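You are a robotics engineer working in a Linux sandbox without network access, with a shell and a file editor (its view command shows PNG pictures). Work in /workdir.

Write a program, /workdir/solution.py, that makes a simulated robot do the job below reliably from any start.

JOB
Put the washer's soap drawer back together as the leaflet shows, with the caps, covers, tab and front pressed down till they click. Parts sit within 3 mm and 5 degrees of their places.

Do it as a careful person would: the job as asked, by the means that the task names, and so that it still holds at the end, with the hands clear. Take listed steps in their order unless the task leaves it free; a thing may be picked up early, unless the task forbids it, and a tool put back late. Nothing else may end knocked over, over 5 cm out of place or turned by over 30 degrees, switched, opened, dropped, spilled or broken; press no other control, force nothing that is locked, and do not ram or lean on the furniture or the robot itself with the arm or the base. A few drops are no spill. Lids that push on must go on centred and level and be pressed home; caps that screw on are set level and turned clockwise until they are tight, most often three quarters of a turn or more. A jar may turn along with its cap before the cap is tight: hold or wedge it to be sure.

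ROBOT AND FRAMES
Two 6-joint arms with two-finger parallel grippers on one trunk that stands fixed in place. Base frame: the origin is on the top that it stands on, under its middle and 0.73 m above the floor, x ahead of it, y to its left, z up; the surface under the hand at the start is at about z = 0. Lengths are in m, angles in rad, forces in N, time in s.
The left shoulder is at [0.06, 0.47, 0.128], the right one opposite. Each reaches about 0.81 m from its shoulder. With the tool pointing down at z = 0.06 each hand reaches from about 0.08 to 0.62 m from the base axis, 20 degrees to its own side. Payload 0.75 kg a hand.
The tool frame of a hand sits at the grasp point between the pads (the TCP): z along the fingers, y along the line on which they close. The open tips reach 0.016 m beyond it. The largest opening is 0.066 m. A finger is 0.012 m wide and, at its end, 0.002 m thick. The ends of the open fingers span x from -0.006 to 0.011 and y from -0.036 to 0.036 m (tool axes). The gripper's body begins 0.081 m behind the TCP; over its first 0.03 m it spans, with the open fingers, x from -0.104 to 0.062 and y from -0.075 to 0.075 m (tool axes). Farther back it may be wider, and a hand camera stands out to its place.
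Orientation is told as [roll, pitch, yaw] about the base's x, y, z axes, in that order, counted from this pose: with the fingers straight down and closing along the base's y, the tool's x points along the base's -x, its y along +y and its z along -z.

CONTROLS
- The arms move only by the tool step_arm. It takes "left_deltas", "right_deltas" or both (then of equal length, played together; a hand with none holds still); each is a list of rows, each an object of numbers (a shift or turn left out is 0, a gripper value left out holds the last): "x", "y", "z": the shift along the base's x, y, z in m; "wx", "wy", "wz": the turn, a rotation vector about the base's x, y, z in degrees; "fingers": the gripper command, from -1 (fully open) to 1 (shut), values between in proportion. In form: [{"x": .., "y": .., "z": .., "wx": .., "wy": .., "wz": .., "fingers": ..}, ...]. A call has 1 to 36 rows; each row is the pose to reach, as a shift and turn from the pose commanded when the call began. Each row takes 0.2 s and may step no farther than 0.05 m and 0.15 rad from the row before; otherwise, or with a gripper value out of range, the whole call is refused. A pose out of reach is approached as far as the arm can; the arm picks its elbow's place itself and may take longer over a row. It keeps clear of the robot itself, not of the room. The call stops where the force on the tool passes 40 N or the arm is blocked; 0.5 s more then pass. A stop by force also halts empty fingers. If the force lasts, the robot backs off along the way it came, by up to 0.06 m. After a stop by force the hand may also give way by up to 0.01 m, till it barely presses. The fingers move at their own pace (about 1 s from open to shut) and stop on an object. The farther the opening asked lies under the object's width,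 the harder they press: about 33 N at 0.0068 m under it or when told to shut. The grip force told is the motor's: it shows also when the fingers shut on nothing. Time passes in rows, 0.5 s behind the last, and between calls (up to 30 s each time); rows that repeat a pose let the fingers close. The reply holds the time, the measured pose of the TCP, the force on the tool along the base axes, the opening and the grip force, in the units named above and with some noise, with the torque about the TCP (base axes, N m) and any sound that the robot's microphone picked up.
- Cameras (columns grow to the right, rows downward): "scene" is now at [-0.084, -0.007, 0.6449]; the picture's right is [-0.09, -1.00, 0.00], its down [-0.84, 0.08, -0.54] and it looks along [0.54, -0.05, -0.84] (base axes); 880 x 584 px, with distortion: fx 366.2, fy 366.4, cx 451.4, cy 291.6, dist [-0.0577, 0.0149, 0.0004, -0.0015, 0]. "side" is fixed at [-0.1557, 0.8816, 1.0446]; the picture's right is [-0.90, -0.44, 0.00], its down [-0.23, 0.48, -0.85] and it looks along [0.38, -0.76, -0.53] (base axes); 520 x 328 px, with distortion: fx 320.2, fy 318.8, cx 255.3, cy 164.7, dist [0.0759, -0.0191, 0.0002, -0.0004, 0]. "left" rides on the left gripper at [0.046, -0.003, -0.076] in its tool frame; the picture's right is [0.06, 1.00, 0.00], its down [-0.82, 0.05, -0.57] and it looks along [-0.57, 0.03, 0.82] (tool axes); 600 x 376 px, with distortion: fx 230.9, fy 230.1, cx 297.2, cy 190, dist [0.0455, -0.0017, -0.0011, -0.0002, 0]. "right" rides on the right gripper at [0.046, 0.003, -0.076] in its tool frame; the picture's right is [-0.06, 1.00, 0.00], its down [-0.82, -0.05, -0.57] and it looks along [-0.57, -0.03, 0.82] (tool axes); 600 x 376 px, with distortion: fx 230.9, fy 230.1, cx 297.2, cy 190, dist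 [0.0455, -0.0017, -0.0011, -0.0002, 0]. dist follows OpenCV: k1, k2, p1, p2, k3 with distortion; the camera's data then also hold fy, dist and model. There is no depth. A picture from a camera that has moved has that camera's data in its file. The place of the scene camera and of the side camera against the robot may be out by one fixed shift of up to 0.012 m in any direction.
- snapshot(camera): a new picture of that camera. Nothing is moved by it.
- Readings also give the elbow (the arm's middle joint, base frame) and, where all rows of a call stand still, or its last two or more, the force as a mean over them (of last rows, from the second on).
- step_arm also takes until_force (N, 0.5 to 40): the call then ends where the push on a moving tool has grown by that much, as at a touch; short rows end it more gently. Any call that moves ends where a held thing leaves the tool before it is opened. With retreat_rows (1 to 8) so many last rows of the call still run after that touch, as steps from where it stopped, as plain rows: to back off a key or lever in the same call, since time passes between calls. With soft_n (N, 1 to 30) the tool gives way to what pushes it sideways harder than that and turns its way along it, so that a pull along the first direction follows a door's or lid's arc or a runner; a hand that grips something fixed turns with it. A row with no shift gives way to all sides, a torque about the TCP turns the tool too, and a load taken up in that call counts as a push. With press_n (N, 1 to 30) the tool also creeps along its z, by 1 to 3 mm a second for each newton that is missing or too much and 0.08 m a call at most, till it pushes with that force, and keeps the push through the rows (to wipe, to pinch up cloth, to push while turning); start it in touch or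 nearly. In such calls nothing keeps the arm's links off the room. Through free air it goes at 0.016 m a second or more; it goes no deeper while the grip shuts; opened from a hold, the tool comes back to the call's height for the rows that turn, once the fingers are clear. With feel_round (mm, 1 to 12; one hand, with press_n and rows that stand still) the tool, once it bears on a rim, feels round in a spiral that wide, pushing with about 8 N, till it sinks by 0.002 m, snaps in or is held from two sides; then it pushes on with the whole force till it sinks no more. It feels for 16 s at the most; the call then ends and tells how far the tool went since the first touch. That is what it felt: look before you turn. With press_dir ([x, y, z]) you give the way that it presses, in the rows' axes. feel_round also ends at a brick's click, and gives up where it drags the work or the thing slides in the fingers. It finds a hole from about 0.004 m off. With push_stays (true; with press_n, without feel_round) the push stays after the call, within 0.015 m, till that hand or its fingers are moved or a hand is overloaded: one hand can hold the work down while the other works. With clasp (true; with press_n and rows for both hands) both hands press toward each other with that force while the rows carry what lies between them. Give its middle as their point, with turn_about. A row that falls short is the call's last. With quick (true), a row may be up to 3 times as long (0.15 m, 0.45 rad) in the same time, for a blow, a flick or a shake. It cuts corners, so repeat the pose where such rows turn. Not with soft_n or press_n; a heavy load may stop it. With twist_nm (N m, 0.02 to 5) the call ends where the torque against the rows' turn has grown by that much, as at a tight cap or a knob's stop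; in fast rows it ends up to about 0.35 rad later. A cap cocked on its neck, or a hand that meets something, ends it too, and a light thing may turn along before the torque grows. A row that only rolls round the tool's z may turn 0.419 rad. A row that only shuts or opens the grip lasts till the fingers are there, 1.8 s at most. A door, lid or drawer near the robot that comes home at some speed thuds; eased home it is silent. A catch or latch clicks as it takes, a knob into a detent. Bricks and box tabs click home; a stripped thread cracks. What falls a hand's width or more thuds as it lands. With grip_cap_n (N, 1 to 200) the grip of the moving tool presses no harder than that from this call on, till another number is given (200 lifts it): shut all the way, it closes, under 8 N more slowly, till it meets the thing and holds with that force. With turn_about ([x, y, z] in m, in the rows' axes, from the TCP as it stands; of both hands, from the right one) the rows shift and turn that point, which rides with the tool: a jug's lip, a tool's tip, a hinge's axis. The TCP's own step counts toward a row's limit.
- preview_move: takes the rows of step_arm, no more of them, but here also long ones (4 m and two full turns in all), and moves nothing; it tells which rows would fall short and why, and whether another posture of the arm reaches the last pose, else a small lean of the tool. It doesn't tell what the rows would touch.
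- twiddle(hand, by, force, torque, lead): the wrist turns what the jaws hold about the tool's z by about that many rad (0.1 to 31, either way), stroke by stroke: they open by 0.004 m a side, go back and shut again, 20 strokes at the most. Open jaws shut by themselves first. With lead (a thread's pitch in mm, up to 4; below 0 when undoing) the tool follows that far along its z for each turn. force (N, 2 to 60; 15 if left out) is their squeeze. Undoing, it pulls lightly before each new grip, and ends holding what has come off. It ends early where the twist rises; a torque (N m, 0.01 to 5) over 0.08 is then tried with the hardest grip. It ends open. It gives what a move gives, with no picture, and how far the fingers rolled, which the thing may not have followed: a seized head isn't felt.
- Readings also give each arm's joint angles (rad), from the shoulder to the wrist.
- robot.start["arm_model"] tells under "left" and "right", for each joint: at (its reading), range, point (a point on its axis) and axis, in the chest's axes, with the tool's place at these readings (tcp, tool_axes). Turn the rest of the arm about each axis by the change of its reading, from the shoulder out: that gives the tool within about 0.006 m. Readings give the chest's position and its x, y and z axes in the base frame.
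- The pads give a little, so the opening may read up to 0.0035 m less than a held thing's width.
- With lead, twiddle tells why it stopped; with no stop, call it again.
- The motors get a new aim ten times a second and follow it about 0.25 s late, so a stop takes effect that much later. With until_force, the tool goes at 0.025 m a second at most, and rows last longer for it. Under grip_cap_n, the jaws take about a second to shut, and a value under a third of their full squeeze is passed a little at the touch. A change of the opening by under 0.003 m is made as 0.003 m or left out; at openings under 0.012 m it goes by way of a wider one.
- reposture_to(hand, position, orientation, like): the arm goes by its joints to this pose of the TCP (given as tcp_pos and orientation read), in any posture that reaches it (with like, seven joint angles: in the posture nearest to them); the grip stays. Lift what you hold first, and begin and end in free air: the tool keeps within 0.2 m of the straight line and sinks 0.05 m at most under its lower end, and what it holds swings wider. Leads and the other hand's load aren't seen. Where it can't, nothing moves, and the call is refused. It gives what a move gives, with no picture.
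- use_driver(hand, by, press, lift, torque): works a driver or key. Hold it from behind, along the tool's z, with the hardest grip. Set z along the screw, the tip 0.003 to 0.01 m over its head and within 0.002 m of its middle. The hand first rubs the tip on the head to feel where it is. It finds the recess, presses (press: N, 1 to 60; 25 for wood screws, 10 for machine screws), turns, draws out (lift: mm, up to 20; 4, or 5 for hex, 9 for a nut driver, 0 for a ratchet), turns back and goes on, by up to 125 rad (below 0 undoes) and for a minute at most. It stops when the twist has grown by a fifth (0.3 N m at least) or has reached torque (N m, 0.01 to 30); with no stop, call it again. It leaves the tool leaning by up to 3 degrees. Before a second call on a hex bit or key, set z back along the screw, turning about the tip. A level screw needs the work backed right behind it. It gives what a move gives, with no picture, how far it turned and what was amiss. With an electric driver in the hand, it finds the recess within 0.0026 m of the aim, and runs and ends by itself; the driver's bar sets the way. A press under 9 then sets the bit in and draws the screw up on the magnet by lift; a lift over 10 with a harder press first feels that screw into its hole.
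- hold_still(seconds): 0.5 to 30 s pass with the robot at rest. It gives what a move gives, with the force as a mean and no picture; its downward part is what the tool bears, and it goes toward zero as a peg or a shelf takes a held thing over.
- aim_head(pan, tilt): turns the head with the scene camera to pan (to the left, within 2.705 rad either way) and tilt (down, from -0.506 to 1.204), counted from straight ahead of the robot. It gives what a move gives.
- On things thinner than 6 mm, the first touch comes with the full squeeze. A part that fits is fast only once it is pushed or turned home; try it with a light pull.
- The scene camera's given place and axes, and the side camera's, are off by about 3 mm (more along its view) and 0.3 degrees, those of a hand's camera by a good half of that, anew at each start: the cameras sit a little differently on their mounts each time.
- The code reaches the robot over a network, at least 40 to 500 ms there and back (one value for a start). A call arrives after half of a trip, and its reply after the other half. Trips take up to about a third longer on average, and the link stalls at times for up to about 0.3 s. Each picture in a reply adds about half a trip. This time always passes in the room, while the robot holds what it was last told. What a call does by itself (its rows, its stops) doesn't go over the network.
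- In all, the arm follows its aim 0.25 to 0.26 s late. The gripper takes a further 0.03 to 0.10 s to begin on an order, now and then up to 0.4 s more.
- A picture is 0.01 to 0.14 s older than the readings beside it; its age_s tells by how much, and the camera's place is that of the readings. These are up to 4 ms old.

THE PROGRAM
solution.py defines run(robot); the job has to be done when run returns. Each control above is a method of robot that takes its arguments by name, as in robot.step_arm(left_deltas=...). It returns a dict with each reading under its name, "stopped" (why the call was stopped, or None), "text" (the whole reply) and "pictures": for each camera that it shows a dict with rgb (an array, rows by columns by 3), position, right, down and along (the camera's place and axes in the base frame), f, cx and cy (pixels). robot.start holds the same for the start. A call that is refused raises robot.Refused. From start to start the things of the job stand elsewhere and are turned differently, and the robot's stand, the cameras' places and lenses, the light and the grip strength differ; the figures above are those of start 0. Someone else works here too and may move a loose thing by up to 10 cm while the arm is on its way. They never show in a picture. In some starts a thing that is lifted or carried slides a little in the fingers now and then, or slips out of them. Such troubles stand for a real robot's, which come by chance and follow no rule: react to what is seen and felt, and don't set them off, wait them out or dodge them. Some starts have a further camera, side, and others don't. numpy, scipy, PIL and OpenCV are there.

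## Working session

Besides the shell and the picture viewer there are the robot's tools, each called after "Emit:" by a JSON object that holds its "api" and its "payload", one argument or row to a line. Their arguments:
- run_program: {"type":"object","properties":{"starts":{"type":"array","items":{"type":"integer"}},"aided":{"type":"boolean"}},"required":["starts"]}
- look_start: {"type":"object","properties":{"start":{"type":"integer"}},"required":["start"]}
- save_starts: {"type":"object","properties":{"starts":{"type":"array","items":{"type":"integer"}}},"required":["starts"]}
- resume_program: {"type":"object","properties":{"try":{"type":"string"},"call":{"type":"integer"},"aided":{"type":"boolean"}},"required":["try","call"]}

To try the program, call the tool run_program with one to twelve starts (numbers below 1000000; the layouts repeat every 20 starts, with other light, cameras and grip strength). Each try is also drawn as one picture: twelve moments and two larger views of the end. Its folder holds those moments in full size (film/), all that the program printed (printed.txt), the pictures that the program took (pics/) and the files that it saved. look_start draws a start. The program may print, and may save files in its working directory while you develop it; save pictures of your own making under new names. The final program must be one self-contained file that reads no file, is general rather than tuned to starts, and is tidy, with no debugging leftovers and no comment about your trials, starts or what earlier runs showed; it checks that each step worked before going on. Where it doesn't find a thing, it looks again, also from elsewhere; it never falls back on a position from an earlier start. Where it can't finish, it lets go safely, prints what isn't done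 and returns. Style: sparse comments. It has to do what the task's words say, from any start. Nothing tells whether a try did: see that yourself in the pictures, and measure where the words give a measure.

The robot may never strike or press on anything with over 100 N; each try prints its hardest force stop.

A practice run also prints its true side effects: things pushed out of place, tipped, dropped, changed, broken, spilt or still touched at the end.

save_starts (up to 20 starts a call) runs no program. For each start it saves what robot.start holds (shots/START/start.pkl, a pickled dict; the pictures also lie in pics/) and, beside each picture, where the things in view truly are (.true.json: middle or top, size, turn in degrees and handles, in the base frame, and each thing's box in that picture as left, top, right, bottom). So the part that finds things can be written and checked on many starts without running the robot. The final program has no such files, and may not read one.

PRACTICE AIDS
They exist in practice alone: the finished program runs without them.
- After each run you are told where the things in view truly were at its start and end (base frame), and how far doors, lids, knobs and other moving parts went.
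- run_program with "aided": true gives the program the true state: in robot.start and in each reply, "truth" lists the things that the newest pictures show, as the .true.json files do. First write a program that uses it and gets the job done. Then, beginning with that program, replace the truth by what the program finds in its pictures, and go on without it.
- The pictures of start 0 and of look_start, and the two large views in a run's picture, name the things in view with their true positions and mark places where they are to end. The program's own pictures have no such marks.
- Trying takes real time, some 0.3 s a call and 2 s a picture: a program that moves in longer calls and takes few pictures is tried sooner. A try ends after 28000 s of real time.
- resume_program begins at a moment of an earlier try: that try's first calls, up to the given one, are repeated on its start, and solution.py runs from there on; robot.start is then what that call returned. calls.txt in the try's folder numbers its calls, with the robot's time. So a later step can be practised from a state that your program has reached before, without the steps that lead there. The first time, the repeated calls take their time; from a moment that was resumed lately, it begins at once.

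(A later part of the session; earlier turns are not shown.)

```bash
cd /workdir/dev; wc -l src/*.py; cat t36.py; cat build.sh; cat src/1_*.py src/2_*.py
```

```text
  108 src/1_geometry.py
  145 src/2_shapes.py
  224 src/3_pictures.py
  118 src/4_things.py
  294 src/5_arms.py
  319 src/6_world.py
  185 src/7_plans.py
  351 src/8_job.py
 1744 total
# dropped things: RUN_startS:before_call:head_call:hand_call:thing
import sys; A=sys.argv[1:]; sys.argv=sys.argv[:1]; __name__='x'
exec(open('/workdir/dev/t33.py').read())
ims=[];labs=[]
for a in A:
    run,b,h,c,name=a.split(':'); R=Run(run); print(a)
    if not b: b=max(v['call'] for v in R.L['views'] if v['cam']=='scene' and v['call']<int(h))
    w0=world(R,int(b)); w0.note_backdrop()
    w=world(R,int(h)); t=[t for t in w.parts if name in t.name][0]
    for p in w.parts:
        if p is not t and p.T is not None and p.is_seated(p.place()): w.accept(p)
    t.backdrop=w0.head.backdrop
    tr=[x for x in R.calls[int(h)-1][2]['truth'] if name.split()[-1] in x['name']]
    t.T=t.former=None; t.last_seen=np.array([.35,0,0])
    for eye,call,within in [(w.head,h,9)]+([(hand(w,R,int(c)),c,.2)] if c else []):
        tryfind(w,eye,name,within)
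        e=min((t.middle()-x['centre'] for x in tr),key=norm); print('     err',e*1000)
        if t.T is not None:
            im=overlay(eye.view,[(t.shape,t.place())],size=300,margin=.3); ims.append(im); labs.append(run[4:]+':'+call)
    if t.T is not None: t.top_known=True; show(Planner(w),t)
    cv2.imwrite(f'/workdir/v/chg_{run}.png',np.uint8(w.head.view.rgb[...,::-1]*(0.3+0.7*w.changes(t)[...,None])))
sheet(ims,6,'ov.png',labs)
#!/bin/bash
# build.sh [extra.py ...] : development build; build.sh final : the program alone
cd /workdir/dev
if [ "$1" = final ]; then cat src/[1-9]_*.py > ../solution.py; else cat src/[1-9]_*.py debug.py "$@" > ../solution.py; fi
python3 -m py_compile ../solution.py && wc -l ../solution.py
"""Puts a washer's soap drawer together in the order of its leaflet.

Every part is found and tracked by fitting its edges in the pictures. One filter joins these fits and learns
how far the arms' readings are out. While one hand sets a part in, the other hand's camera watches from the side.
"""
import copy
import itertools
import re

import cv2
import numpy as np
from scipy.linalg import block_diag
from scipy.spatial.transform import Rotation

MM, DEG = 0.001, np.pi / 180
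X, Y, Z = np.eye(3)


class Trouble(Exception):
    """A step did not work out."""


class Blocked(Trouble):
    """A thing is out of sight, or there is no way to take it."""


# ---------------------------------------------------------------- poses

def pose(p=(0, 0, 0), R=np.eye(3)):
    T = np.eye(4)
    T[:3, :3], T[:3, 3] = R, p
    return T


def inv(T):
    return pose(-T[:3, :3].T @ T[:3, 3], T[:3, :3].T)


def skew(v):
    return np.array([[0, -v[2], v[1]], [v[2], 0, -v[0]], [-v[1], v[0], 0]])


def turn(v):
    angle = np.sqrt(np.dot(v, v)) + 1e-12
    K = skew(v) / angle
    return np.eye(3) + np.sin(angle) * K + (1 - np.cos(angle)) * K @ K


def turn_of(R):
    return Rotation.from_matrix(R[:3, :3]).as_rotvec()


def twist(d):
    return pose(d[:3], turn(d[3:6]))


def twist_of(T):
    return np.r_[T[:3, 3], turn_of(T)]


def adjoint(T):
    R = T[:3, :3]
    return np.block([[R, skew(T[:3, 3]) @ R], [np.zeros((3, 3)), R]])


def apply(T, P):
    return np.asarray(P) @ T[:3, :3].T + T[:3, 3]


def norm(v):
    return np.linalg.norm(v, axis=-1)


def unit(v):
    return v / (norm(v)[..., None] + 1e-12)


def shifted(T, d):
    return pose(T[:3, 3] + d, T[:3, :3])


def backed(T, distance):
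    return T @ pose(-distance * Z)


def yaw_of(T):
    return np.arctan2(T[..., 1, 0] - T[..., 0, 1], T[..., 0, 0] + T[..., 1, 1])


def angle_between(a, b):
    return np.arccos(np.clip(unit(a) @ unit(b), -1, 1))


def righting(a, b):
    """The least turn that takes direction a to direction b."""
    return turn(unit(np.cross(a, b)) * angle_between(a, b))


def variances(shift, angle):
    return np.diag(np.r_[np.ones(3) * shift * MM, np.ones(3) * angle * DEG] ** 2)


def spread(T, pivot, shift, angle):
    """Covariance, in the axes of pose T, of shifts (mm) along and turns (degrees) about the base's axes at pivot."""
    M = adjoint(inv(T) @ pose(pivot))
    return M @ variances(shift, angle) @ M.T


# ---------------------------------------------------------------- shapes

class Shape:
    """Boxes (x0, x1, y0, y1, z0, z1, bevel), upright rods (x, y, radius, z0, z1, bevel) and holes, in mm.

    hue is (angle, half width, least saturation) for a coloured thing; a grey one has at most the saturation tint.
    Edges below floor or within a circle of corners are too unsharp to be used.
    """

    def __init__(self, boxes=(), rods=(), holes=(), step=2.5, hue=None, tint=0.3, pale=False, floor=-1, corners=()):
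        self.boxes = np.array(boxes, float).reshape(-1, 7) * MM
        self.rods = np.array(rods, float).reshape(-1, 6) * MM
        self.hue, self.tint, self.pale, self.step = hue, tint, pale, step * MM
        rows = [self.box_edges(b) for b in self.boxes]
        for x, y, r, z0, z1, bevel in self.rods:
            rows += [self.ring(x, y, r, z1, bevel, 1, 1), self.ring(x, y, r, z0, bevel, -1, 1)]
        E = np.vstack(rows)
        self.points = E[:, :3]
        self.centre = (self.points.min(0) + self.points.max(0)) / 2
        self.size = np.ptp(self.points, axis=0)
        aside = 0.3 * MM * (E[:, 3:6] - E[:, 6:9])
        keep = (self.distance(E[:, :3] + aside) > 0) & (self.distance(E[:, :3] - aside) > 0) & (E[:, 2] > floor * MM)
        for x, y, r in corners:
            keep &= norm(E[:, :2] / MM - (x, y)) > r
        self.edges = np.vstack([E[keep]] + [self.ring(x * MM, 0, r * MM, z * MM, 0, 1, -1) for x, r, z in holes])
        self.is_hole = np.arange(len(self.edges)) >= keep.sum()

    def with_solid(self, other, at):
        """This shape, partly hidden by another one at a shift."""
        both = copy.copy(self)
        both.boxes = np.vstack([self.boxes, other.boxes + np.r_[np.repeat(at, 2), 0]])
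        both.rods = np.vstack([self.rods, other.rods + np.r_[at[:2], 0, at[2], at[2], 0]])
        return both

    def box_edges(self, b):
        """Rows of point, the normals of its two faces, and bevel."""
        span, rows = b[:6].reshape(3, 2), []
        for (d, i, j), si, sj in itertools.product(((0, 2, 1), (1, 2, 0), (2, 0, 1)), (0, 1), (0, 1)):
            length = span[d, 1] - span[d, 0] - 2 * b[6]
            n = max(1, int(length / self.step))
            E = np.zeros((n, 10))
            E[:, d] = span[d, 0] + b[6] + (np.arange(n) + 0.5) / n * length
            E[:, i], E[:, j] = span[i, si], span[j, sj]
            E[:, 3 + i], E[:, 6 + j], E[:, 9] = 2 * si - 1, 2 * sj - 1, b[6]
            rows.append(E)
        return np.vstack(rows)

    def ring(self, x, y, r, z, bevel, up, out):
        a = np.linspace(0, 2 * np.pi, max(16, int(2 * np.pi * r / self.step)), endpoint=False)
        E = np.zeros((len(a), 10))
        E[:, 0], E[:, 1], E[:, 2] = x + r * np.cos(a), y + r * np.sin(a), z
        E[:, 5], E[:, 6], E[:, 7], E[:, 9] = up, out * np.cos(a), out * np.sin(a), bevel
        return E

    def distance(self, P):
        """How far points are outside the shape; below zero inside."""
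        b, c, P = self.boxes, self.rods, P[:, None]
        boxes = np.maximum(b[:, 0:6:2] - P, P - b[:, 1:6:2])
        rods = np.stack([norm(P[..., :2] - c[:, :2]) - c[:, 2], np.maximum(c[:, 3] - P[..., 2], P[..., 2] - c[:, 4])], 2)
        return np.hstack([norm(np.maximum(d, 0)) + np.minimum(d.max(2), 0) for d in (boxes, rods)]).min(1)

    def hides(self, eye, P, grow):
        """Which of the points P lie behind the shape, seen from eye."""
        d = P - eye
        d = np.where(abs(d) < 1e-9, 1e-9, d)
        g = grow - self.boxes[:, 6:] * 0.3 * (grow < 0)
        t0, t1 = (self.boxes[:, 0:6:2] - g - eye) / d[:, None], (self.boxes[:, 1:6:2] + g - eye) / d[:, None]
        near, far = np.minimum(t0, t1).max(2), np.maximum(t0, t1).min(2)
        hit = ((near < far) & (near < 1) & (far > 0)).any(1)
        for x, y, r, z0, z1, bevel in self.rods:
            g = grow - bevel * 0.3 * (grow < 0)
            e = eye[:2] - (x, y)
            a, b = (d[:, :2] ** 2).sum(1), d[:, :2] @ e
            root = b * b - a * (e @ e - (r + g) ** 2)
            s = np.sqrt(np.maximum(root, 0))
            t0, t1 = (z0 - g - eye[2]) / d[:, 2], (z1 + g - eye[2]) / d[:, 2]
            near, far = np.maximum((-b - s) / a, np.minimum(t0, t1)), np.minimum((s - b) / a, np.maximum(t0, t1))
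            hit |= (root > 0) & (near < far) & (near < 1) & (far > 0)
        return hit

    def contour(self, eye, thin=1):
        """The edge points seen from eye, their directions and outward normals, and which are outline or top."""
        E, hole = self.edges[::thin], self.is_hole[::thin]
        P, A, B, r = E[:, :3], E[:, 3:6], E[:, 6:9], E[:, 9:]
        D, V = np.cross(A, B), unit(eye - P)
        sees_a, sees_b = (A * V).sum(1) > 0, (B * V).sum(1) > 0
        outline = sees_a != sees_b
        N = unit(np.cross(D, V))
        N *= np.sign((N * np.where(outline[:, None], A + B, B)).sum(1))[:, None]
        Q = P + r * (np.where(outline[:, None], N, (A + B) * np.sqrt(0.5)) - A - B)
        sharp = outline | sees_a & (r[:, 0] < 1.05 * MM)
        rows = [(Q, D, N, outline, sees_a & (A[:, 2] > 0.5), hole, sharp)]
        for (x, y, radius, z0, z1, bevel), side in itertools.product(self.rods, (-1, 1)):
            e = eye[:2] - (x, y)
            a = np.arctan2(e[1], e[0]) + side * np.arccos(radius / max(norm(e), radius))
            z = np.linspace(z0 + bevel, z1 - bevel, 14)[1:-1:thin]
            n, yes = np.tile([np.cos(a), np.sin(a), 0], (len(z), 1)), np.ones(len(z), bool)
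            rows.append((n * radius + (x, y, 0) + np.outer(z, Z), n * 0 + Z, n, yes, ~yes, ~yes,
                         yes & (norm(e) > 1.5 * radius)))
        Q, D, N, outline, top, hole, ok = (np.concatenate(c) for c in zip(*rows))
        ok[ok] = ~self.hides(eye, Q[ok], -0.15 * MM)
        Q, D, N, outline, top, hole = (c[ok] for c in (Q, D, N, outline, top, hole))
        if self.hue:
            outline &= hole | ~self.hides(eye, 3 * (Q + 1.2 * MM * N) - 2 * eye, -0.15 * MM)
        return Q, D, N, outline, top


def tube(x0, x1, y0, y1, z0, z1, wall, bevel=0.0):
    return [(x0, x0 + wall, y0, y1, z0, z1, bevel), (x1 - wall, x1, y0, y1, z0, z1, bevel),
            (x0, x1, y0, y0 + wall, z0, z1, bevel), (x0, x1, y1 - wall, y1, z0, z1, bevel)]


def tub_shape():
    boxes = tube(-104, 116, -92, 92, 0, 58, 2.8) + tube(53.8, 82.8, -11.5, 11.5, 0, 54.6, 3)
    boxes += [(-103, 115, -91, 91, 0, 4, 0), (-2.9, 0, -30, 30, 0, 57.8, 0), (27.1, 30, -91, -30, 0, 57.8, 0)]
    for side, slot in ((1, 58.15), (-1, 81.25)):
        boxes += [(-103, 115, *sorted((side * 28.75, side * 31.65)), 0, 57.9, 0)]
        boxes += tube(-116, -102.2, *sorted((side * 41.6, side * 68.6)), 0, 46.2, 2)
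        for x, (y0, y1) in itertools.product((slot - 5.4, slot + 2.8), ((30, 36.6), (84.3, 91))):
            boxes += [(x, x + 2.6, *sorted((side * y0, side * y1)), 0, 52.8, 0.3)]
    boxes += [(-4.6, -1.8, y0, y1, 0, 30, 0.3) for y0, y1 in ((30, 36.6), (84.3, 91))]
    rods = [(x, y, 4.5, 0, 41, 1.5) for x, y in POSTS]
    return Shape(boxes, rods, pale=True, floor=12, corners=[(x, y, 6) for x in (-102, 116) for y in (-92, 92)])


def cover_shape(length, hue):
    x = length / 2
    boxes = [(-x, x, -29.5, 29.5, 8, 10, 0), (2 - x, x - 2, -27.5, 27.5, 0, 8.5, 0), (-3, 25, -6, 6, 6, 26, 2)]
    return Shape(boxes, holes=[(25 - x, 15, 10)], hue=hue)


def cup_shape():
    boxes = tube(-47.5, 47.5, -28, 28, 0, 44, 2.6, 0.8) + [(35.5, 47.5, -13, 13, 30, 74, 2), (-46, 46, -27, 27, 0, 2, 0)]
    return Shape(boxes, [(-12.1, 0, 4, 0, 34, 0.8)], floor=4, corners=[(x, y, 6) for x in (-47, 47) for y in (-28, 28)])


def panel_shape():
    boxes = [(-12.1, 3.9, -100, 100, 0, 82, 3), (-12.5, -11, -60, 60, 11, 34, 0)]
    boxes += [box for y in (-65, 45) for box in ((3, 12.8, y, y + 20, 52, 58, 0.3), (8.8, 12.8, y, y + 20, 14, 57, 0.3))]
    return Shape(boxes, step=3, tint=0.55)


POSTS = ((-29.6, 0), (0.45, -60.4))
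```

```bash
cd /workdir/dev; cat src/3_*.py src/4_*.py
```

```text
# ---------------------------------------------------------------- pictures

def camera_pose(picture):
    u, _, vt = np.linalg.svd(np.array([picture["right"], picture["down"], picture["along"]]).T)
    return pose(picture["position"], u @ vt)


class View:
    """A picture taken from pose T; free marks the pixels that the hands do not cover."""

    def __init__(self, picture, T, balance=1.0):
        self.T = T
        self.image = cv2.GaussianBlur(np.float32(picture["rgb"] * balance), (0, 0), 0.6)
        self.f = np.array([picture["f"], picture.get("fy", picture["f"])])
        self.c = np.array([picture["cx"], picture["cy"]])
        self.dist = np.array(picture.get("dist", [0] * 5), float)
        self.free = np.zeros(self.image.shape[:2], np.uint8)
        self.free[4:-4, 4:-4] = 1

    def project(self, P):
        """The pixels of points given in the camera's axes."""
        z = np.maximum(P[..., 2], 0.005)
        x, y = P[..., 0] / z, P[..., 1] / z
        k1, k2, p1, p2, _ = self.dist.tolist()
        r = np.minimum(x * x + y * y, 3.0)
        k = 1 + r * (k1 + k2 * r) + 2 * (p1 * y + p2 * x)
        return np.stack([x * k + p2 * r, y * k + p1 * r], -1) * self.f + self.c

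    def pixels(self, P):
        return self.project(apply(inv(self.T), P))

    def on_plane(self, uv, z):
        K = np.array([[self.f[0], 0, self.c[0]], [0, self.f[1], self.c[1]], [0, 0, 1]])
        xy = cv2.undistortPoints(np.array(uv, float).reshape(-1, 1, 2), K, self.dist).reshape(-1, 2)
        d = np.c_[xy, np.ones(len(xy))] @ self.T[:3, :3].T
        return self.T[:3, 3] + d * ((z - self.T[2, 3]) / np.minimum(d[:, 2], -1e-3))[:, None]

    def index(self, uv):
        h, w = self.free.shape
        return np.clip(uv[..., 1] + 0.5, 0, h - 1).astype(int), np.clip(uv[..., 0] + 0.5, 0, w - 1).astype(int)

    def sees(self, uv):
        return self.free[self.index(uv)] > 0

    def sample(self, uv):
        uv = np.float32(uv)
        return cv2.remap(self.image, uv[..., 0], uv[..., 1], cv2.INTER_LINEAR, borderMode=cv2.BORDER_REPLICATE)

    def cover(self, P):
        """Takes the hull of the points P out of use."""
        P = apply(inv(self.T), P)
        if (P[:, 2] > 0.01).sum() > 2:
            hull = cv2.convexHull(np.int32(np.clip(self.project(P[P[:, 2] > 0.01]), -5000, 5000)))
            cv2.fillConvexPoly(self.free, hull, 0)
            cv2.polylines(self.free, [hull], True, 0, 6)


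def colour_match(rgb, shape):
    """How well colours suit a shape, from 0 to 1."""
    hsv = cv2.cvtColor(np.ascontiguousarray(rgb, np.float32), cv2.COLOR_RGB2HSV)
    if not shape.hue:
        return np.clip((shape.tint - hsv[..., 1]) / 0.1, 0, 1)
    angle, width, least = shape.hue
    off = abs((hsv[..., 0] - angle + 180) % 360 - 180)
    return np.clip((width - off) / 10 + 0.5, 0, 1) * np.clip((hsv[..., 1] - least) / 0.12 + 0.5, 0, 1)


def edge_candidates(view, shape, uv, n, outline, top, reach, most=5):
    """Places and strengths of the likeliest edges along each normal n."""
    s = np.arange(-reach - 3, reach + 3.01, 0.5)
    line, side = uv[:, None] + s[:, None] * n[:, None], n[:, None, ::-1] * (1, -1)
    c = (view.sample(line) + view.sample(line + side) + view.sample(line - side)) / 3
    step = c[:, 7:-5] - c[:, 5:-7]
    g = norm(step) / np.sqrt(3)
    w = g / (g + 4 + 0.05 * c[:, 6:-6].mean(2))
    m = colour_match(c, shape)
    if shape.hue:
        inner, outer = np.maximum(m[:, 2:-10], m[:, :-12]), np.minimum(m[:, 10:-2], m[:, 12:])
        w *= inner * np.where(outline[:, None], 1 - 0.75 * outer, 0.7 * outer)
    else:
        w *= m[:, 3:-9] * np.where(shape.pale & top[:, None] & (step.sum(2) > 0), 0.25, 1)
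    a, b, e = g[:, :-2], g[:, 1:-1], g[:, 2:]
    w = w[:, 1:-1] * ((b > a) & (b >= e))
    at = s[7:-7] + 0.25 * (a - e) / np.minimum(a - 2 * b + e, -1e-6)
    best = np.argsort(-w, axis=1)[:, :most]
    at, w = np.take_along_axis(at, best, 1), np.take_along_axis(w, best, 1)
    at = np.where(w > 0, at, 0)
    return at, w ** 2 * view.sees(uv[:, None] + at[..., None] * n[:, None])


def trace(view, shape, T, others=(), thin=1):
    """A shape's visible edge points: pixels, normals, outline and top flags, and how they move with its pose."""
    C = inv(view.T) @ T
    Q, D, N, outline, top = shape.contour(inv(C)[:3, 3], thin)
    P = apply(C, Q)
    uv = view.project(P)
    ok = view.sees(uv) & (P[:, 2] > 0.02)
    for other, place in others:
        O = inv(place) @ view.T
        ok[ok] = ~other.hides(O[:3, 3], apply(O, P[ok] * 0.98), 0.7 * MM)
    Q, D, N, outline, top, P, uv = (a[ok] for a in (Q, D, N, outline, top, P, uv))
    G = np.stack([view.project(P + 1e-5 * axis) - uv for axis in C[:3, :3].T], 2) / 1e-5
    n = unit(np.einsum("nij,nj->ni", G, D))[:, ::-1] * (1, -1)
    J = np.einsum("ni,nij->nj", n, G)
    sign = np.sign((J * N).sum(1))[:, None]
    return uv, n * sign, outline, top, np.c_[J * sign, np.cross(Q, J * sign), outline | top]


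def settle(J, at, w, info, offset, d, widths):
    """Soft assignment of edges under a shrinking window, from several seeds d at once."""
    JJ = (J[:, :, None] * J[:, None]).reshape(len(J), -1)
    for width in widths:
        r = np.float32(at - (d @ J.T)[..., None])
        p = w * np.exp(r * r * np.float32(-0.5 / width ** 2))
        total = p.sum(2)
        scale = 0.15 / width ** 2 / (total + 0.08)
        H = ((total * scale) @ JJ).reshape(-1, *info.shape) + info
        d = d + np.linalg.solve(H, (((p * r).sum(2) * scale) @ J - (d + offset) @ info)[..., None])[..., 0]
    support = 0.15 * np.log1p(total / 0.08).sum(1)
    return d, support, support - 0.5 * ((d + offset) @ info * (d + offset)).sum(1), H


class Fit:
    """A pose with its covariance, how many edge points should show, the share of them found, and their support."""

    def __init__(self, T, cov=None, count=0, share=0.0, support=0.0, score=-np.inf):
        self.T, self.cov, self.count, self.share, self.support, self.score = T, cov, count, share, support, score


def fit(view, shape, T0, cov, others=()):
    """The pose near T0 (covariance cov, in its own axes) at which a shape best suits the picture.

    A seventh unknown lets all edges swell or shrink with the camera's blur.
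    """
    cov = block_diag(cov, 0.3 ** 2)
    info, best, starts = np.linalg.inv(cov), Fit(T0), [T0]
    uv, n, outline, top, J = trace(view, shape, T0, others, 1 + len(shape.edges) // 700)
    if len(J) < 8:
        return best
    reach = int(min(40, 3 * np.sqrt(np.percentile((J @ cov * J).sum(1), 80))))
    if reach > 5:
        at, w = edge_candidates(view, shape, uv, n, outline, top, reach)
        d = np.random.default_rng(0).normal(size=(20 + 2 * reach, 7)) @ np.linalg.cholesky(cov).T
        d *= np.minimum(1, 0.8 * reach / np.percentile(abs(d @ J.T), 80, axis=1))[:, None]
        d[0] = 0
        d, _, score, _ = settle(J, at, w, info, 0, d, np.repeat([min(5, reach / 3), min(4, reach / 3), 2.5, 2, 1.5, 1.2], 2))
        picks = []
        for e in d[np.argsort(-score)]:
            if len(picks) < 3 and all(np.sqrt(np.mean((J @ (e - p)) ** 2)) > 1.5 for p in picks):
                picks.append(e)
        starts = [T0 @ twist(e) for e in picks]
    for T in starts:
        for span, widths in ((6, [2.5, 2, 2, 1.5, 1.5, 1, 1]), (3, [1, 1, 0.7, 0.7, 0.7])):
            uv, n, outline, top, J = trace(view, shape, T, others)
            if len(J) < 8:
                break
            at, w = edge_candidates(view, shape, uv, n, outline, top, span)
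            d, support, score, H = settle(J, at, w, info, np.r_[twist_of(inv(T0) @ T), 0], np.zeros((1, 7)), widths)
            T = T @ twist(d[0])
        else:
            found = ((abs(at - (J @ d[0])[:, None]) < 1.0) & (w > 0.1)).any(1)
            share = found[outline].sum() / max(outline.sum(), 8) if shape.hue else found.mean()
            if score[0] > best.score:
                best = Fit(T, np.linalg.inv(H[0])[:6, :6], len(found), share, support[0], score[0])
    return best


def edge_maps(view, shape, match, slack):
    """For eight directions, how strong an edge lies near each pixel."""
    image = match[..., None] * 100 if shape.hue else view.image
    gx, gy = (cv2.Sobel(image, cv2.CV_32F, *d).reshape(image.shape) / 4 for d in ((1, 0), (0, 1)))
    xx, yy, xy = (gx * gx).mean(2), (gy * gy).mean(2), (gx * gy).mean(2)
    g, direction = np.sqrt(xx + yy), np.arctan2(2 * xy, xx - yy)
    strength = g / (g + (40 if shape.hue else 6 + 0.08 * image.mean(2))) * view.free
    maps = [cv2.dilate(strength * np.float32(np.cos(direction - k * np.pi / 4).clip(0) ** 2), np.ones((3, 3)))
            for k in range(8)]
    return np.array([cv2.GaussianBlur(m, (0, 0), slack) for m in maps])


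def search(view, shape, rests, level, allowed, most=6):
    """Likely poses of a shape that rests on a level in one of the given turns, where allowed(points) lets it."""
    match = colour_match(view.image, shape)
    body = cv2.erode(np.uint8(match > 0.5) & view.free, np.ones((3, 3)))
    pixels = np.argwhere(body)[:, ::-1]
    length = max(shape.size)
    cell = np.clip(length / 35, 0.003, 0.008)
    found, maps = [], None
    for rest in rests if len(pixels) else ():
        height = np.ptp(shape.points @ rest[2]) / 2 + level
        spots = view.on_plane(pixels, height)
        spots = np.unique(np.round(spots[allowed(spots), :2] / cell), axis=0) * cell
        spots = np.c_[spots, np.full(len(spots), height)]
        if not len(spots):
            continue
        far = norm(spots.mean(0) - view.T[:3, 3])
        if maps is None:
            maps = edge_maps(view, shape, match, 0.5 * cell * view.f[0] / far)
        tiles = np.unique(np.floor(spots / (0.33 * far)), axis=0, return_inverse=True)[1].ravel()
        radius = np.hypot(*((shape.points - shape.centre) @ rest[:2].T).T).max()
        for yaw in np.linspace(0, 2 * np.pi, int(np.clip(np.pi * radius / cell, 16, 72)), endpoint=False):
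            R = turn(yaw * Z) @ rest
            for tile in range(tiles.max() + 1):
                here = spots[tiles == tile]
                eye = (view.T[:3, 3] - here.mean(0)) @ R + shape.centre
                Q, D, _, outline, _ = shape.contour(eye, 1 + len(shape.edges) // 250)
                Q, D = ((a[outline] if shape.hue else a) @ R.T for a in (Q - shape.centre, D))
                along = view.pixels(here.mean(0) + Q + MM * D) - view.pixels(here.mean(0) + Q)
                bins = np.round(np.arctan2(along[:, 0], -along[:, 1]) / (np.pi / 8)).astype(int) % 8
                for thin, keep in ((1 + len(Q) // 32, 24), (1, 2)):
                    at = view.index(view.pixels(here[:, None] + Q[::thin]))
                    n = at[0].shape[1] + 1
                    score = maps[(bins[::thin], *at)].sum(1) / np.sqrt(n * (view.free[at].sum(1) + 0.3 * n))
                    order = np.argsort(-score)[:keep]
                    here, score = here[order], score[order]
                found += [(s, pose(spot - R @ shape.centre, R)) for s, spot in zip(score, here)]
    picks, probes = [], shape.centre + (np.eye(3) - 1 / 3) * shape.size * (1 if len(shape.boxes) else Z)
    for _, T in sorted(found, key=lambda f: -f[0]):
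        if all(norm(apply(T, probes) - apply(other, probes)).max() > 2.5 * cell for other in picks):
            picks.append(T)
            if len(picks) == most:
                break
    return picks


# ---------------------------------------------------------------- things

UPRIGHT = [np.eye(3)]


def tipped(axis, *degrees):
    return [turn(a * DEG * axis) for a in degrees]


def tipped_anyhow(n):
    """n turns whose upward directions are spread evenly."""
    z, a = np.linspace(-1, 1, 2 * n + 1)[1::2], np.arange(n) * 2.39996
    return [righting(up, Z) for up in np.c_[np.sqrt(1 - z * z) * np.cos(a), np.sqrt(1 - z * z) * np.sin(a), z]]


class Grip:
    """Where fingers take a thing, the axis on which they close, its width there and their gap from it, in mm."""

    def __init__(self, point, axis, width, cost=0, gap=6):
        self.point, self.axis, self.width, self.cost = np.array(point) * MM, axis, width * MM, cost
        self.opening, self.square = (width + 2 * gap) * MM, max(abs(axis)) > 0.99


class Thing:
    """A shape and, once found, its pose T: in the base frame, or in that of its holder.

    It can be set down in the turns stands, and may also be found in the turns lies; spins counts the turns about its z
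    that look alike. A part has a seat (mm) in its host and begins to enter it at the height travel above that.
    If it clicks, it has a button: the point to be pressed on.
    """

    def __init__(self, name, shape, stands=UPRIGHT, lies=(), spins=1, host=None, seat=(0, 0, 0), travel=0, grips=(),
                 button=None):
        self.name, self.shape, self.stands, self.lies, self.spins, self.host = name, shape, stands, lies, spins, host
        self.seat, self.travel, self.grips = pose(np.array(seat) * MM), travel * MM, grips
        self.button = None if button is None else np.array(button) * MM
        self.round, self.looks = not len(shape.boxes), shape
        self.T = self.former = self.holder = self.span = self.backdrop = None
        self.last_seen, self.tries = np.array([0.35, 0, 0]), 0
        self.inspected = self.top_known = self.in_the_way = self.home = False

    def place(self):
        return self.holder.place() @ self.T if self.holder else self.T

    def goal(self):
        return self.host.place() @ self.seat

    def middle(self):
        return self.last_seen if self.T is None else apply(self.place(), self.shape.centre)

    def lowest(self, T):
        return apply(T, self.shape.points)[:, 2].min()

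    def spun(self, T):
        return [T @ pose(R=turn(2 * np.pi * k / self.spins * Z)) for k in range(self.spins)]

    def spun_like(self, T, goal):
        return min(self.spun(T), key=lambda S: norm(turn_of(inv(S) @ goal)))

    def is_near(self, T, goal, shift, angle):
        """Whether the poses T and goal differ by less than so many mm and degrees, spins aside."""
        askew = angle_between(T[:3, 2], goal[:3, 2]) if self.round else norm(turn_of(inv(self.spun_like(T, goal)) @ goal))
        return norm(apply(T, self.shape.centre) - apply(goal, self.shape.centre)) < shift * MM and askew < angle * DEG

    def is_seated(self, T):
        return self.host is not None and self.host.T is not None and self.is_near(T, self.goal(), 3, 5)


def cap(name, radius, height, hue, host, seat, travel):
    return Thing(name, Shape(rods=[(0, 0, radius, 0, height, 1.5)], hue=hue, step=2), tipped(Y, 0, 90), (), 24,
                 host, seat, travel, [Grip((0, 0, height - 13), Y, 2 * radius)], (0, 0, height))


def cover(name, length, hue, tub, y):
    return Thing(name, cover_shape(length, hue), UPRIGHT, tipped(Y, 20, -20) + tipped(X, 25, -25), 1,
                 tub, (length / 2 - 102, y, 51), 7, [Grip((9, 0, 17), Y, 12)], (4, 0, 26))


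def gate(name, tub, x, y):
    shape = Shape([(-2, 2, -28, 28, 0, 52, 0), (-6, 6, -12, 12, 51, 72, 1.5)], hue=(266, 24, 0.25))
    return Thing(name, shape, tipped(Y, 86), tipped(Y, 0, 35, 65, 105) + tipped(X, 90), 2, tub, (x, y, 4), 54,
                 [Grip((0, 0, 61), X, 12), Grip((0, 0, 63), Y, 24, 1), Grip((0, 0, 42), Y, 56, 6, 4.5)]
                 + [Grip((0, y, z), X, 4, 8) for y, z in ((20, 28), (-20, 28), (0, 10))])


def liquid_cup(tub):
    return Thing("liquid cup", cup_shape(), tipped(X, 0, 90, -90), tipped(Y, 90, -90, -160), 1, tub, (-53, 60.4, 4), 54,
                 [Grip((41.5, 0, 62), Y, 26), Grip((41.5, 0, 62), X, 12, 1), Grip((10, 0, 22), Y, 56, 6, 4.5)])


def release_tab(tub):
    shape = Shape([(-21, 21, -14, 14, 14, 28, 2.5), (-10.5, 10.5, -7.5, 7.5, 0, 15, 0.5)], hue=(24, 14, 0.62), step=2)
    return Thing("release tab", shape, tipped(X, 0, 90), tipped(X, 67, 180) + tipped(Y, 55, 90), 2, tub, (68.3, 0, 41), 14,
                 [Grip((0, 0, 20), Y, 28), Grip((0, 0, 20), X, 42, 1)], (0, 0, 28))


def front_panel(tub):
    """Face up it can only be taken aslant by an edge, with one fingertip slid under it."""
    grips = [Grip((-4.1, 0, 70), X, 16), Grip((-4.1, 0, 7), X, 16, 6)] + [Grip((9, y, 49), Y, 20, 2) for y in (-55, 55)]
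    grips += [Grip((-7.9, y, 41 + 27.3 * end), unit(X + end * Z), 34, 6 + abs(y) / 25, 3) for end in (-1, 1)
              for y in (0, -25, 25)]
    return Thing("front panel", panel_shape(), tipped(Y, 0, -90, 180), tipped(Y, 90, 30, -30, 62, -62), 1,
                 tub, (-120.5, 0, 2), 30, grips, (-4.1, 0, 82))


def make_things():
    """The tub, the leaflet, and the parts in the leaflet's order."""
    tub = Thing("tub", tub_shape())
    leaflet = Thing("leaflet", Shape([(0, 3, -210, 210, 0, 306, 0)], step=8, pale=True), tipped(Y, 29))
    cup = liquid_cup(tub)
    teal, yellow, blue, green = (176, 21, 0.25), (50, 14, 0.35), (210, 16, 0.42), (125, 35, 0.25)
    parts = [cap(f"{column} cap", 10, 42, teal, tub, (*post, 6), 35) for column, post in zip(("bleach", "softener"), POSTS)]
    parts += [cover("softener cover", 130, blue, tub, -60.4), cover("bleach cover", 100, green, tub, 0),
              gate("right gate", tub, 81.25, -60.4), gate("left gate", tub, 58.15, 60.4), cup,
              release_tab(tub), cap("short cap", 9, 36, yellow, cup, (-12.1, 0, 6), 28), front_panel(tub)]
    return tub, leaflet, parts
```

```bash
cd /workdir/dev; cat src/5_*.py
```

```text
# ---------------------------------------------------------------- arms

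JOINTS = [0, 1, 3, 4, 5, 6]
DOWN = np.diag([-1.0, 1, -1])
OPEN = 0.066
REACH = 0.584  # from shoulder to wrist
LINK, MAST = 0.045, 0.05  # radii
PLAY = np.array([5, 10, 7, 3, 3, 5]) * 0.001  # how far friction lets each joint trail its aim
STIFFNESS = np.array([250, 250, 250, 80, 80, 80])  # N m per rad
TOUCH = 8  # N; friction alone reads less
PAD = np.array([2.5, 0, 11.5]) * MM
TIP = np.array([2.5, 0, 15.5]) * MM
# A finger's cross-sections: x from and to, y from and to (beyond half the opening), at z.
BLADE = np.array([(-3, 8, 0, 2.5, 15.5), (-13, 22, 4, 19.5, -42)]) * MM
ROOT = np.array([(-14, 25, 4, 28, -45), (-15, 25, 5, 42, -70)]) * MM
BODY = np.array([(-104, 62, -75, 75, -81), (-104, 62, -75, 75, -111)]) * MM
LENS = np.array([(36, 62, -13, 13, -70), (36, 62, -13, 13, -81)]) * MM


def tapered(sections, levels, across):
    """Points on the solid between two cross-sections."""
    return np.array([(x, y, z) for x0, x1, y0, y1, z in np.linspace(*sections, levels)
                     for x in np.linspace(x0, x1, across[0]) for y in np.linspace(y0, y1, across[1])])


FINGER_POINTS = tapered(BLADE, 13, (3, 2)), tapered(ROOT, 2, (2, 3))
BODY_POINTS = tapered(BODY, 2, (6, 6)), tapered(LENS, 2, (2, 2))


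def hand_solids(width):
    fingers = [(P + width / 2 * Y) * (1, side, 1) for side in (1, -1) for P in FINGER_POINTS]
    return fingers + list(BODY_POINTS)


HAND = np.vstack(hand_solids(OPEN))


def lean(T):
    return np.arccos(np.clip(-T[..., 2, 2], -1, 1))


def eased(n, slower=0.25):
    """n shares of a way that begins and ends slower."""
    s = np.linspace(0, 1, n + 1)[1:]
    return s - slower * np.sin(2 * np.pi * s) / (2 * np.pi)


def pointing(p, yaw, tilt=0.0):
    """A tool pose whose fingers lean out toward yaw."""
    return pose(p, turn(yaw * Z) @ turn(-tilt * Y) @ DOWN)


class Arm:
    """Moves a hand to true poses, allowing for its readings' errors and for the play that friction leaves."""

    def __init__(self, robot, name, side):
        self.robot, self.name, self.side = robot, name, side
        start, model = robot.start, robot.start["arm_model"][name]
        chest = np.array(start["chest position"])
        self.at, self.limits = np.array(model["at"])[JOINTS], np.array(model["range"])[JOINTS]
        self.axes, self.pivots = unit(np.array(model["axis"], float)[JOINTS]), np.array(model["point"])[JOINTS] + chest
        u, _, vt = np.linalg.svd(np.array(model["tool_axes"]).T)
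        self.home = pose(np.array(model["tcp"]) + chest, u @ vt)
        self.shoulder = self.pivots[1]
        self.errors, self.span = np.zeros(18), None  # of the joints, of the camera's mount, and the tool's sway
        self.read(start)
        self.command = self.forward(self.q)[0]
        self.mount = inv(self.command) @ camera_pose(start["pictures"][name])
        self.seen_at, self.view, self.balance, self.held, self.grip = self.q, None, None, None, None
        self.stopped = self.clicked = self.slipped = False
        self.sag, self.lead = np.array([0, 4, -10, -3, 2, 4]) * 0.001, np.zeros(6)
        self.rest = pointing((0.33, side * 0.47, 0.19), 0)

    def read(self, reply):
        R = Rotation.from_euler("xyz", reply[f"{self.name}_orientation"]).as_matrix() @ DOWN
        self.q = self.inverse(pose(reply[f"{self.name}_tcp_pos"], R), np.array(reply[f"{self.name}_joint angles"])[JOINTS])
        self.width = reply[f"{self.name}_gripper_width"]
        self.force = np.array(reply[f"{self.name}_contact_force"])

    def forward(self, q):
        """The tool's pose, its Jacobian and the joints' places."""
        T, axes, pivots = np.eye(4), [], []
        for axis, pivot, angle in zip(self.axes, self.pivots, q - self.at):
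            axes.append(T[:3, :3] @ axis)
            pivots.append(apply(T, pivot))
            R = turn(axis * angle)
            T = T @ pose(pivot - R @ pivot, R)
        T, axes, pivots = T @ self.home, np.array(axes), np.array(pivots)
        return T, np.vstack([np.cross(axes, T[:3, 3] - pivots).T, axes.T]), pivots

    def inverse(self, T, q):
        for _ in range(30):
            F, J, _ = self.forward(q)
            miss = np.r_[T[:3, 3] - F[:3, 3], turn_of(T[:3, :3] @ F[:3, :3].T)]
            step = np.linalg.solve(J.T @ J + 1e-7 * np.eye(6), J.T @ miss)
            q = q + step / max(1, abs(step).max() / 0.5)
            if abs(step).max() < 1e-3:
                break
        return q

    def tool(self):
        return self.forward(self.q + self.errors[:6])[0] @ twist(self.errors[12:])

    place = tool

    def camera(self):
        return self.tool() @ self.mount @ twist(self.errors[6:12])

    def joints_for(self, T, near):
        return self.inverse(T @ inv(twist(self.errors[12:])), near + self.errors[:6]) - self.errors[:6]

    def outstretch(self, T):
        """From the shoulder to the wrist."""
        return T[..., :3, 3] - 0.2 * T[..., :3, 2] - self.shoulder

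    def stretch(self, T):
        return norm(self.outstretch(T))

    def heading(self, T):
        """The tool's yaw, counted the way round that its wrist can turn, and the direction that the arm points in."""
        out = self.outstretch(T)
        ahead = np.arctan2(out[..., 1], out[..., 0])
        return ahead + (yaw_of(T[..., :3, :3] @ DOWN) - ahead + np.pi) % (2 * np.pi) - np.pi, ahead

    def between(self, A, B, shares):
        """Poses on the way from A to B, drawn in where they would be out of reach."""
        a, b, poses = self.heading(A)[0], self.heading(B)[0], []
        for s in shares:
            R = righting(-Z, A[:3, 2] * (1 - s) + B[:3, 2] * s) @ turn((a + (b - a) * s) * Z) @ DOWN
            T = pose(A[:3, 3] * (1 - s) + B[:3, 3] * s, R)
            out = self.outstretch(T)
            excess = norm(out[:2]) - np.sqrt(max(0.59 ** 2 - out[2] ** 2, 0))
            poses.append(shifted(T, -max(excess, 0) * unit(out * (1, 1, 0))))
        return poses

    def links(self, T):
        """Points along the wrist and forearm with the tool at T."""
        out = self.outstretch(T)
        elbow = out / 2 + unit(np.cross(np.cross(out, Z), out)) * np.sqrt(max(0.303 ** 2 - out @ out / 4, 0))
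        return self.shoulder + np.vstack([out + np.outer((0.08, 0.04), T[:3, 2]), np.linspace(out, elbow, 8)])

    def spheres(self, T):
        """Middles and radii of balls round the hand and the links."""
        hand, links = apply(T, HAND[::2]), self.links(T)
        return np.vstack([hand, links]), np.r_[np.full(len(hand), 0.008), np.full(len(links), LINK)]

    def clears_mast(self, T):
        hand = np.vstack([apply(backed(T, back), HAND) for back in (0, 0.055)])
        return min(norm(hand[:, :2]).min(), norm(self.links(T)[:, :2]).min() - LINK) > MAST

    def posture(self, T):
        """The joints that reach T with the wrist bent the usual way."""
        q = self.at
        for step in self.between(self.home, T, (0.25, 0.5, 0.75, 1)):
            q = self.joints_for(step, q)
        if q[4] < 0:
            q = q * (1, 1, 1, 1, -1, 1) + (0, 0, 0, np.pi, 0, np.pi)
        return (q + np.pi) % (2 * np.pi) - np.pi

    def at_ease(self, q, margin):
        """Whether the joints keep a margin from their ends, and the wrist from being straight."""
        return bool(np.all((q > self.limits[:, 0] + margin) & (q < self.limits[:, 1] - margin))) and q[4] > 2 * margin

    def can_reach(self, T):
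        yaw, ahead = self.heading(T)
        near = 0.22 < self.stretch(T) < REACH and abs(yaw - ahead) < 2.8
        return near and self.clears_mast(T) and self.at_ease(self.posture(T), 0.12)

    def can_follow(self, poses, margin):
        path = itertools.accumulate(poses, lambda q, T: self.joints_for(T, q), initial=self.q)
        return all(self.at_ease(q, margin) for q in path)

    def swing(self, A, B):
        """Poses on the way from A to B along which the wrist's joints turn evenly."""
        (a, b), poses = (q + self.errors[:6] for q in (self.joints_for(A, self.q), self.posture(B))), []
        for s in eased(int(abs(b - a).max() / 0.07) + 2):
            q = a + s * (b - a)
            for _ in range(3):
                T, J, _ = self.forward(q)
                miss, J = (A + s * (B - A) - T)[:3, 3], J[:3, :3]
                q[:3] += np.linalg.solve(J.T @ J + 0.004 * np.eye(3), J.T @ miss)
                q[2] = max(q[2], min(a[2], b[2], 0.8))
            poses.append(self.forward(q)[0])
        return poses[:-1] + [B]

    def send(self, commands, width=None):
        """Plays commanded poses, in as many calls as they need."""
        poses = [self.command]
        for T in commands:
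            A = poses[-1]
            d, w = T[:3, 3] - A[:3, 3], turn_of(T[:3, :3] @ A[:3, :3].T)
            n = int(max(norm(d) / 0.048, norm(w) / 0.145)) + 1
            poses += [pose(A[:3, 3] + d * k / n, turn(w * k / n) @ A[:3, :3]) for k in range(1, n + 1)]
        grip = {} if width is None else {"fingers": float(np.clip(1 - 2 * width / OPEN, -1, 1))}
        for first in range(1, len(poses), 36):
            batch, A = poses[first:first + 36], self.command
            steps = [np.r_[T[:3, 3] - A[:3, 3], turn_of(T[:3, :3] @ A[:3, :3].T) / DEG].round(7).tolist() for T in batch]
            rows = [dict(zip(("x", "y", "z", "wx", "wy", "wz"), step), **grip) for step in steps]
            reply = self.robot.step_arm(**{f"{self.name}_deltas": rows})
            self.read(reply)
            text, self.command = reply["text"], batch[-1]
            for sound in re.findall("snap|click|pop", "".join(re.findall("heard:.*", text))):
                self.clicked = sound != "pop"
            self.slipped |= "left the tool" in text
            self.stopped = bool(reply["stopped"] or re.search("out of reach|leant on", text))
            if reply["stopped"]:
                self.command = self.forward(self.q)[0]
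            elif "out of reach" in text:
                self.command = self.forward(self.q + self.sag + self.lead * PLAY)[0]
            if self.stopped:
                break

    def follow(self, poses, width=None):
        """Leads each joint by its play through the poses, and learns how far the joints sag."""
        q, commands = self.q, []
        for T in poses:
            last, q = q, self.joints_for(T, q)
            self.lead = np.clip(self.lead + np.clip((q - last) / 0.003, -0.6, 0.6), -1, 1)
            commands.append(self.forward(q + self.sag + self.lead * PLAY)[0])
        self.send(commands + commands[-1:], width)
        self.check_free()
        self.sag += 0.4 * np.clip(q - self.q, -0.01, 0.01)

    def has_lost_hold(self):
        return self.slipped or self.width < min(0.005, self.grip.width - 0.004)

    def check_free(self):
        if self.stopped or self.force[2] > TOUCH or norm(self.force) > 2 * TOUCH:
            raise Trouble(f"the {self.name} hand was stopped on its way")

    def line(self, A, B, step=0.04):
        turning = abs(self.heading(B)[0] - self.heading(A)[0]) + angle_between(A[:3, 2], B[:3, 2])
        n = int(1.25 * max(norm(B[:3, 3] - A[:3, 3]) / step, turning / 0.125) + 1.9)
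        return self.between(A, B, eased(n, 0.75 if step < 0.02 else 0.25))

    def move(self, T, width=None, step=0.04):
        self.follow(self.line(self.tool(), T, step), width)

    def slide(self, d, step=0.008):
        """Shifts the command without turning it, which disturbs the joints least."""
        n = int(norm(d) / step) + 1
        self.send([shifted(self.command, d * min(k / n, 1)) for k in range(1, n + 2)])

    def settle(self, T, tolerance, point=PAD, way=None):
        """Brings a point of the tool to where the pose T has it, always arriving from the same side and along way."""
        way = T[:3, 2] if way is None else way
        side = np.cross(Z, T[:3, 3] - self.shoulder)
        side *= 0.016 * np.copysign(1, side @ way if abs(side @ way) > 0.025 else self.lead[0])
        for gain in (1, 1, 0.8, 0.6, 0.5, 0.5, 0.5):
            now = self.tool()
            miss, askew = apply(T, point) - apply(now, point), turn_of(T[:3, :3] @ now[:3, :3].T)
            if norm(miss - 0.65 * way * (miss @ way)) < tolerance and norm(askew) < 0.008 + 8 * tolerance:
                return
            askew *= gain * (norm(askew) > 0.007)
            aim = pose(self.command[:3, 3] + gain * miss - np.cross(askew, now[:3, :3] @ point), turn(askew) @ self.command[:3, :3])
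            run_up = zip((1, 1, 0.6, 0.25, 0, 0, 0, 0), (1, 1, 0.75, 0.5, 0.3, 0.1, 0, 0))
            self.send([shifted(aim, -a * side - b * 0.010 * way) for a, b in run_up])
            self.check_free()

    def draw_back(self, d):
        """Shifts the hand, as far as it is within reach."""
        T = self.tool()
        self.slide(self.between(T, shifted(T, d), [1])[0][:3, 3] - T[:3, 3], 0.012)

    def lower(self, length, force):
        """Goes down until it has gone the length, bears with the force or hears a click."""
        top, sent, gone = self.tool()[2, 3], 0, 0
        while gone < length and self.force[2] < force and sent - gone < 0.025 and not self.clicked:
            step = 0.01 if sent and self.force[2] < 2.5 and length - gone > 0.016 else 0.005
            self.slide(-step * Z, 0.004)
            sent, gone = sent + step, top - self.tool()[2, 3]
            if self.stopped:
                break

    def press(self, most):
        """Bears straight down ever harder, until it hears a click."""
        start, q = self.command, self.inverse(self.command, self.q)
        per_newton = -self.forward(self.q)[1][2] / STIFFNESS
        for force in range(4, 60, 4):
            if self.clicked or self.force[2] > most:
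                break
            self.send([self.forward(q + force * per_newton)[0]] * 3)
            if self.stopped:
                return
        self.send([start] * 3)

    def ease(self):
        if self.force[2] > 3:
            self.slide((self.force[2] - 2) / 1500 * Z)

    def set_fingers(self, width):
        self.send([self.command] * (int(abs(width - self.width) / OPEN * 5) + 2), width)
```

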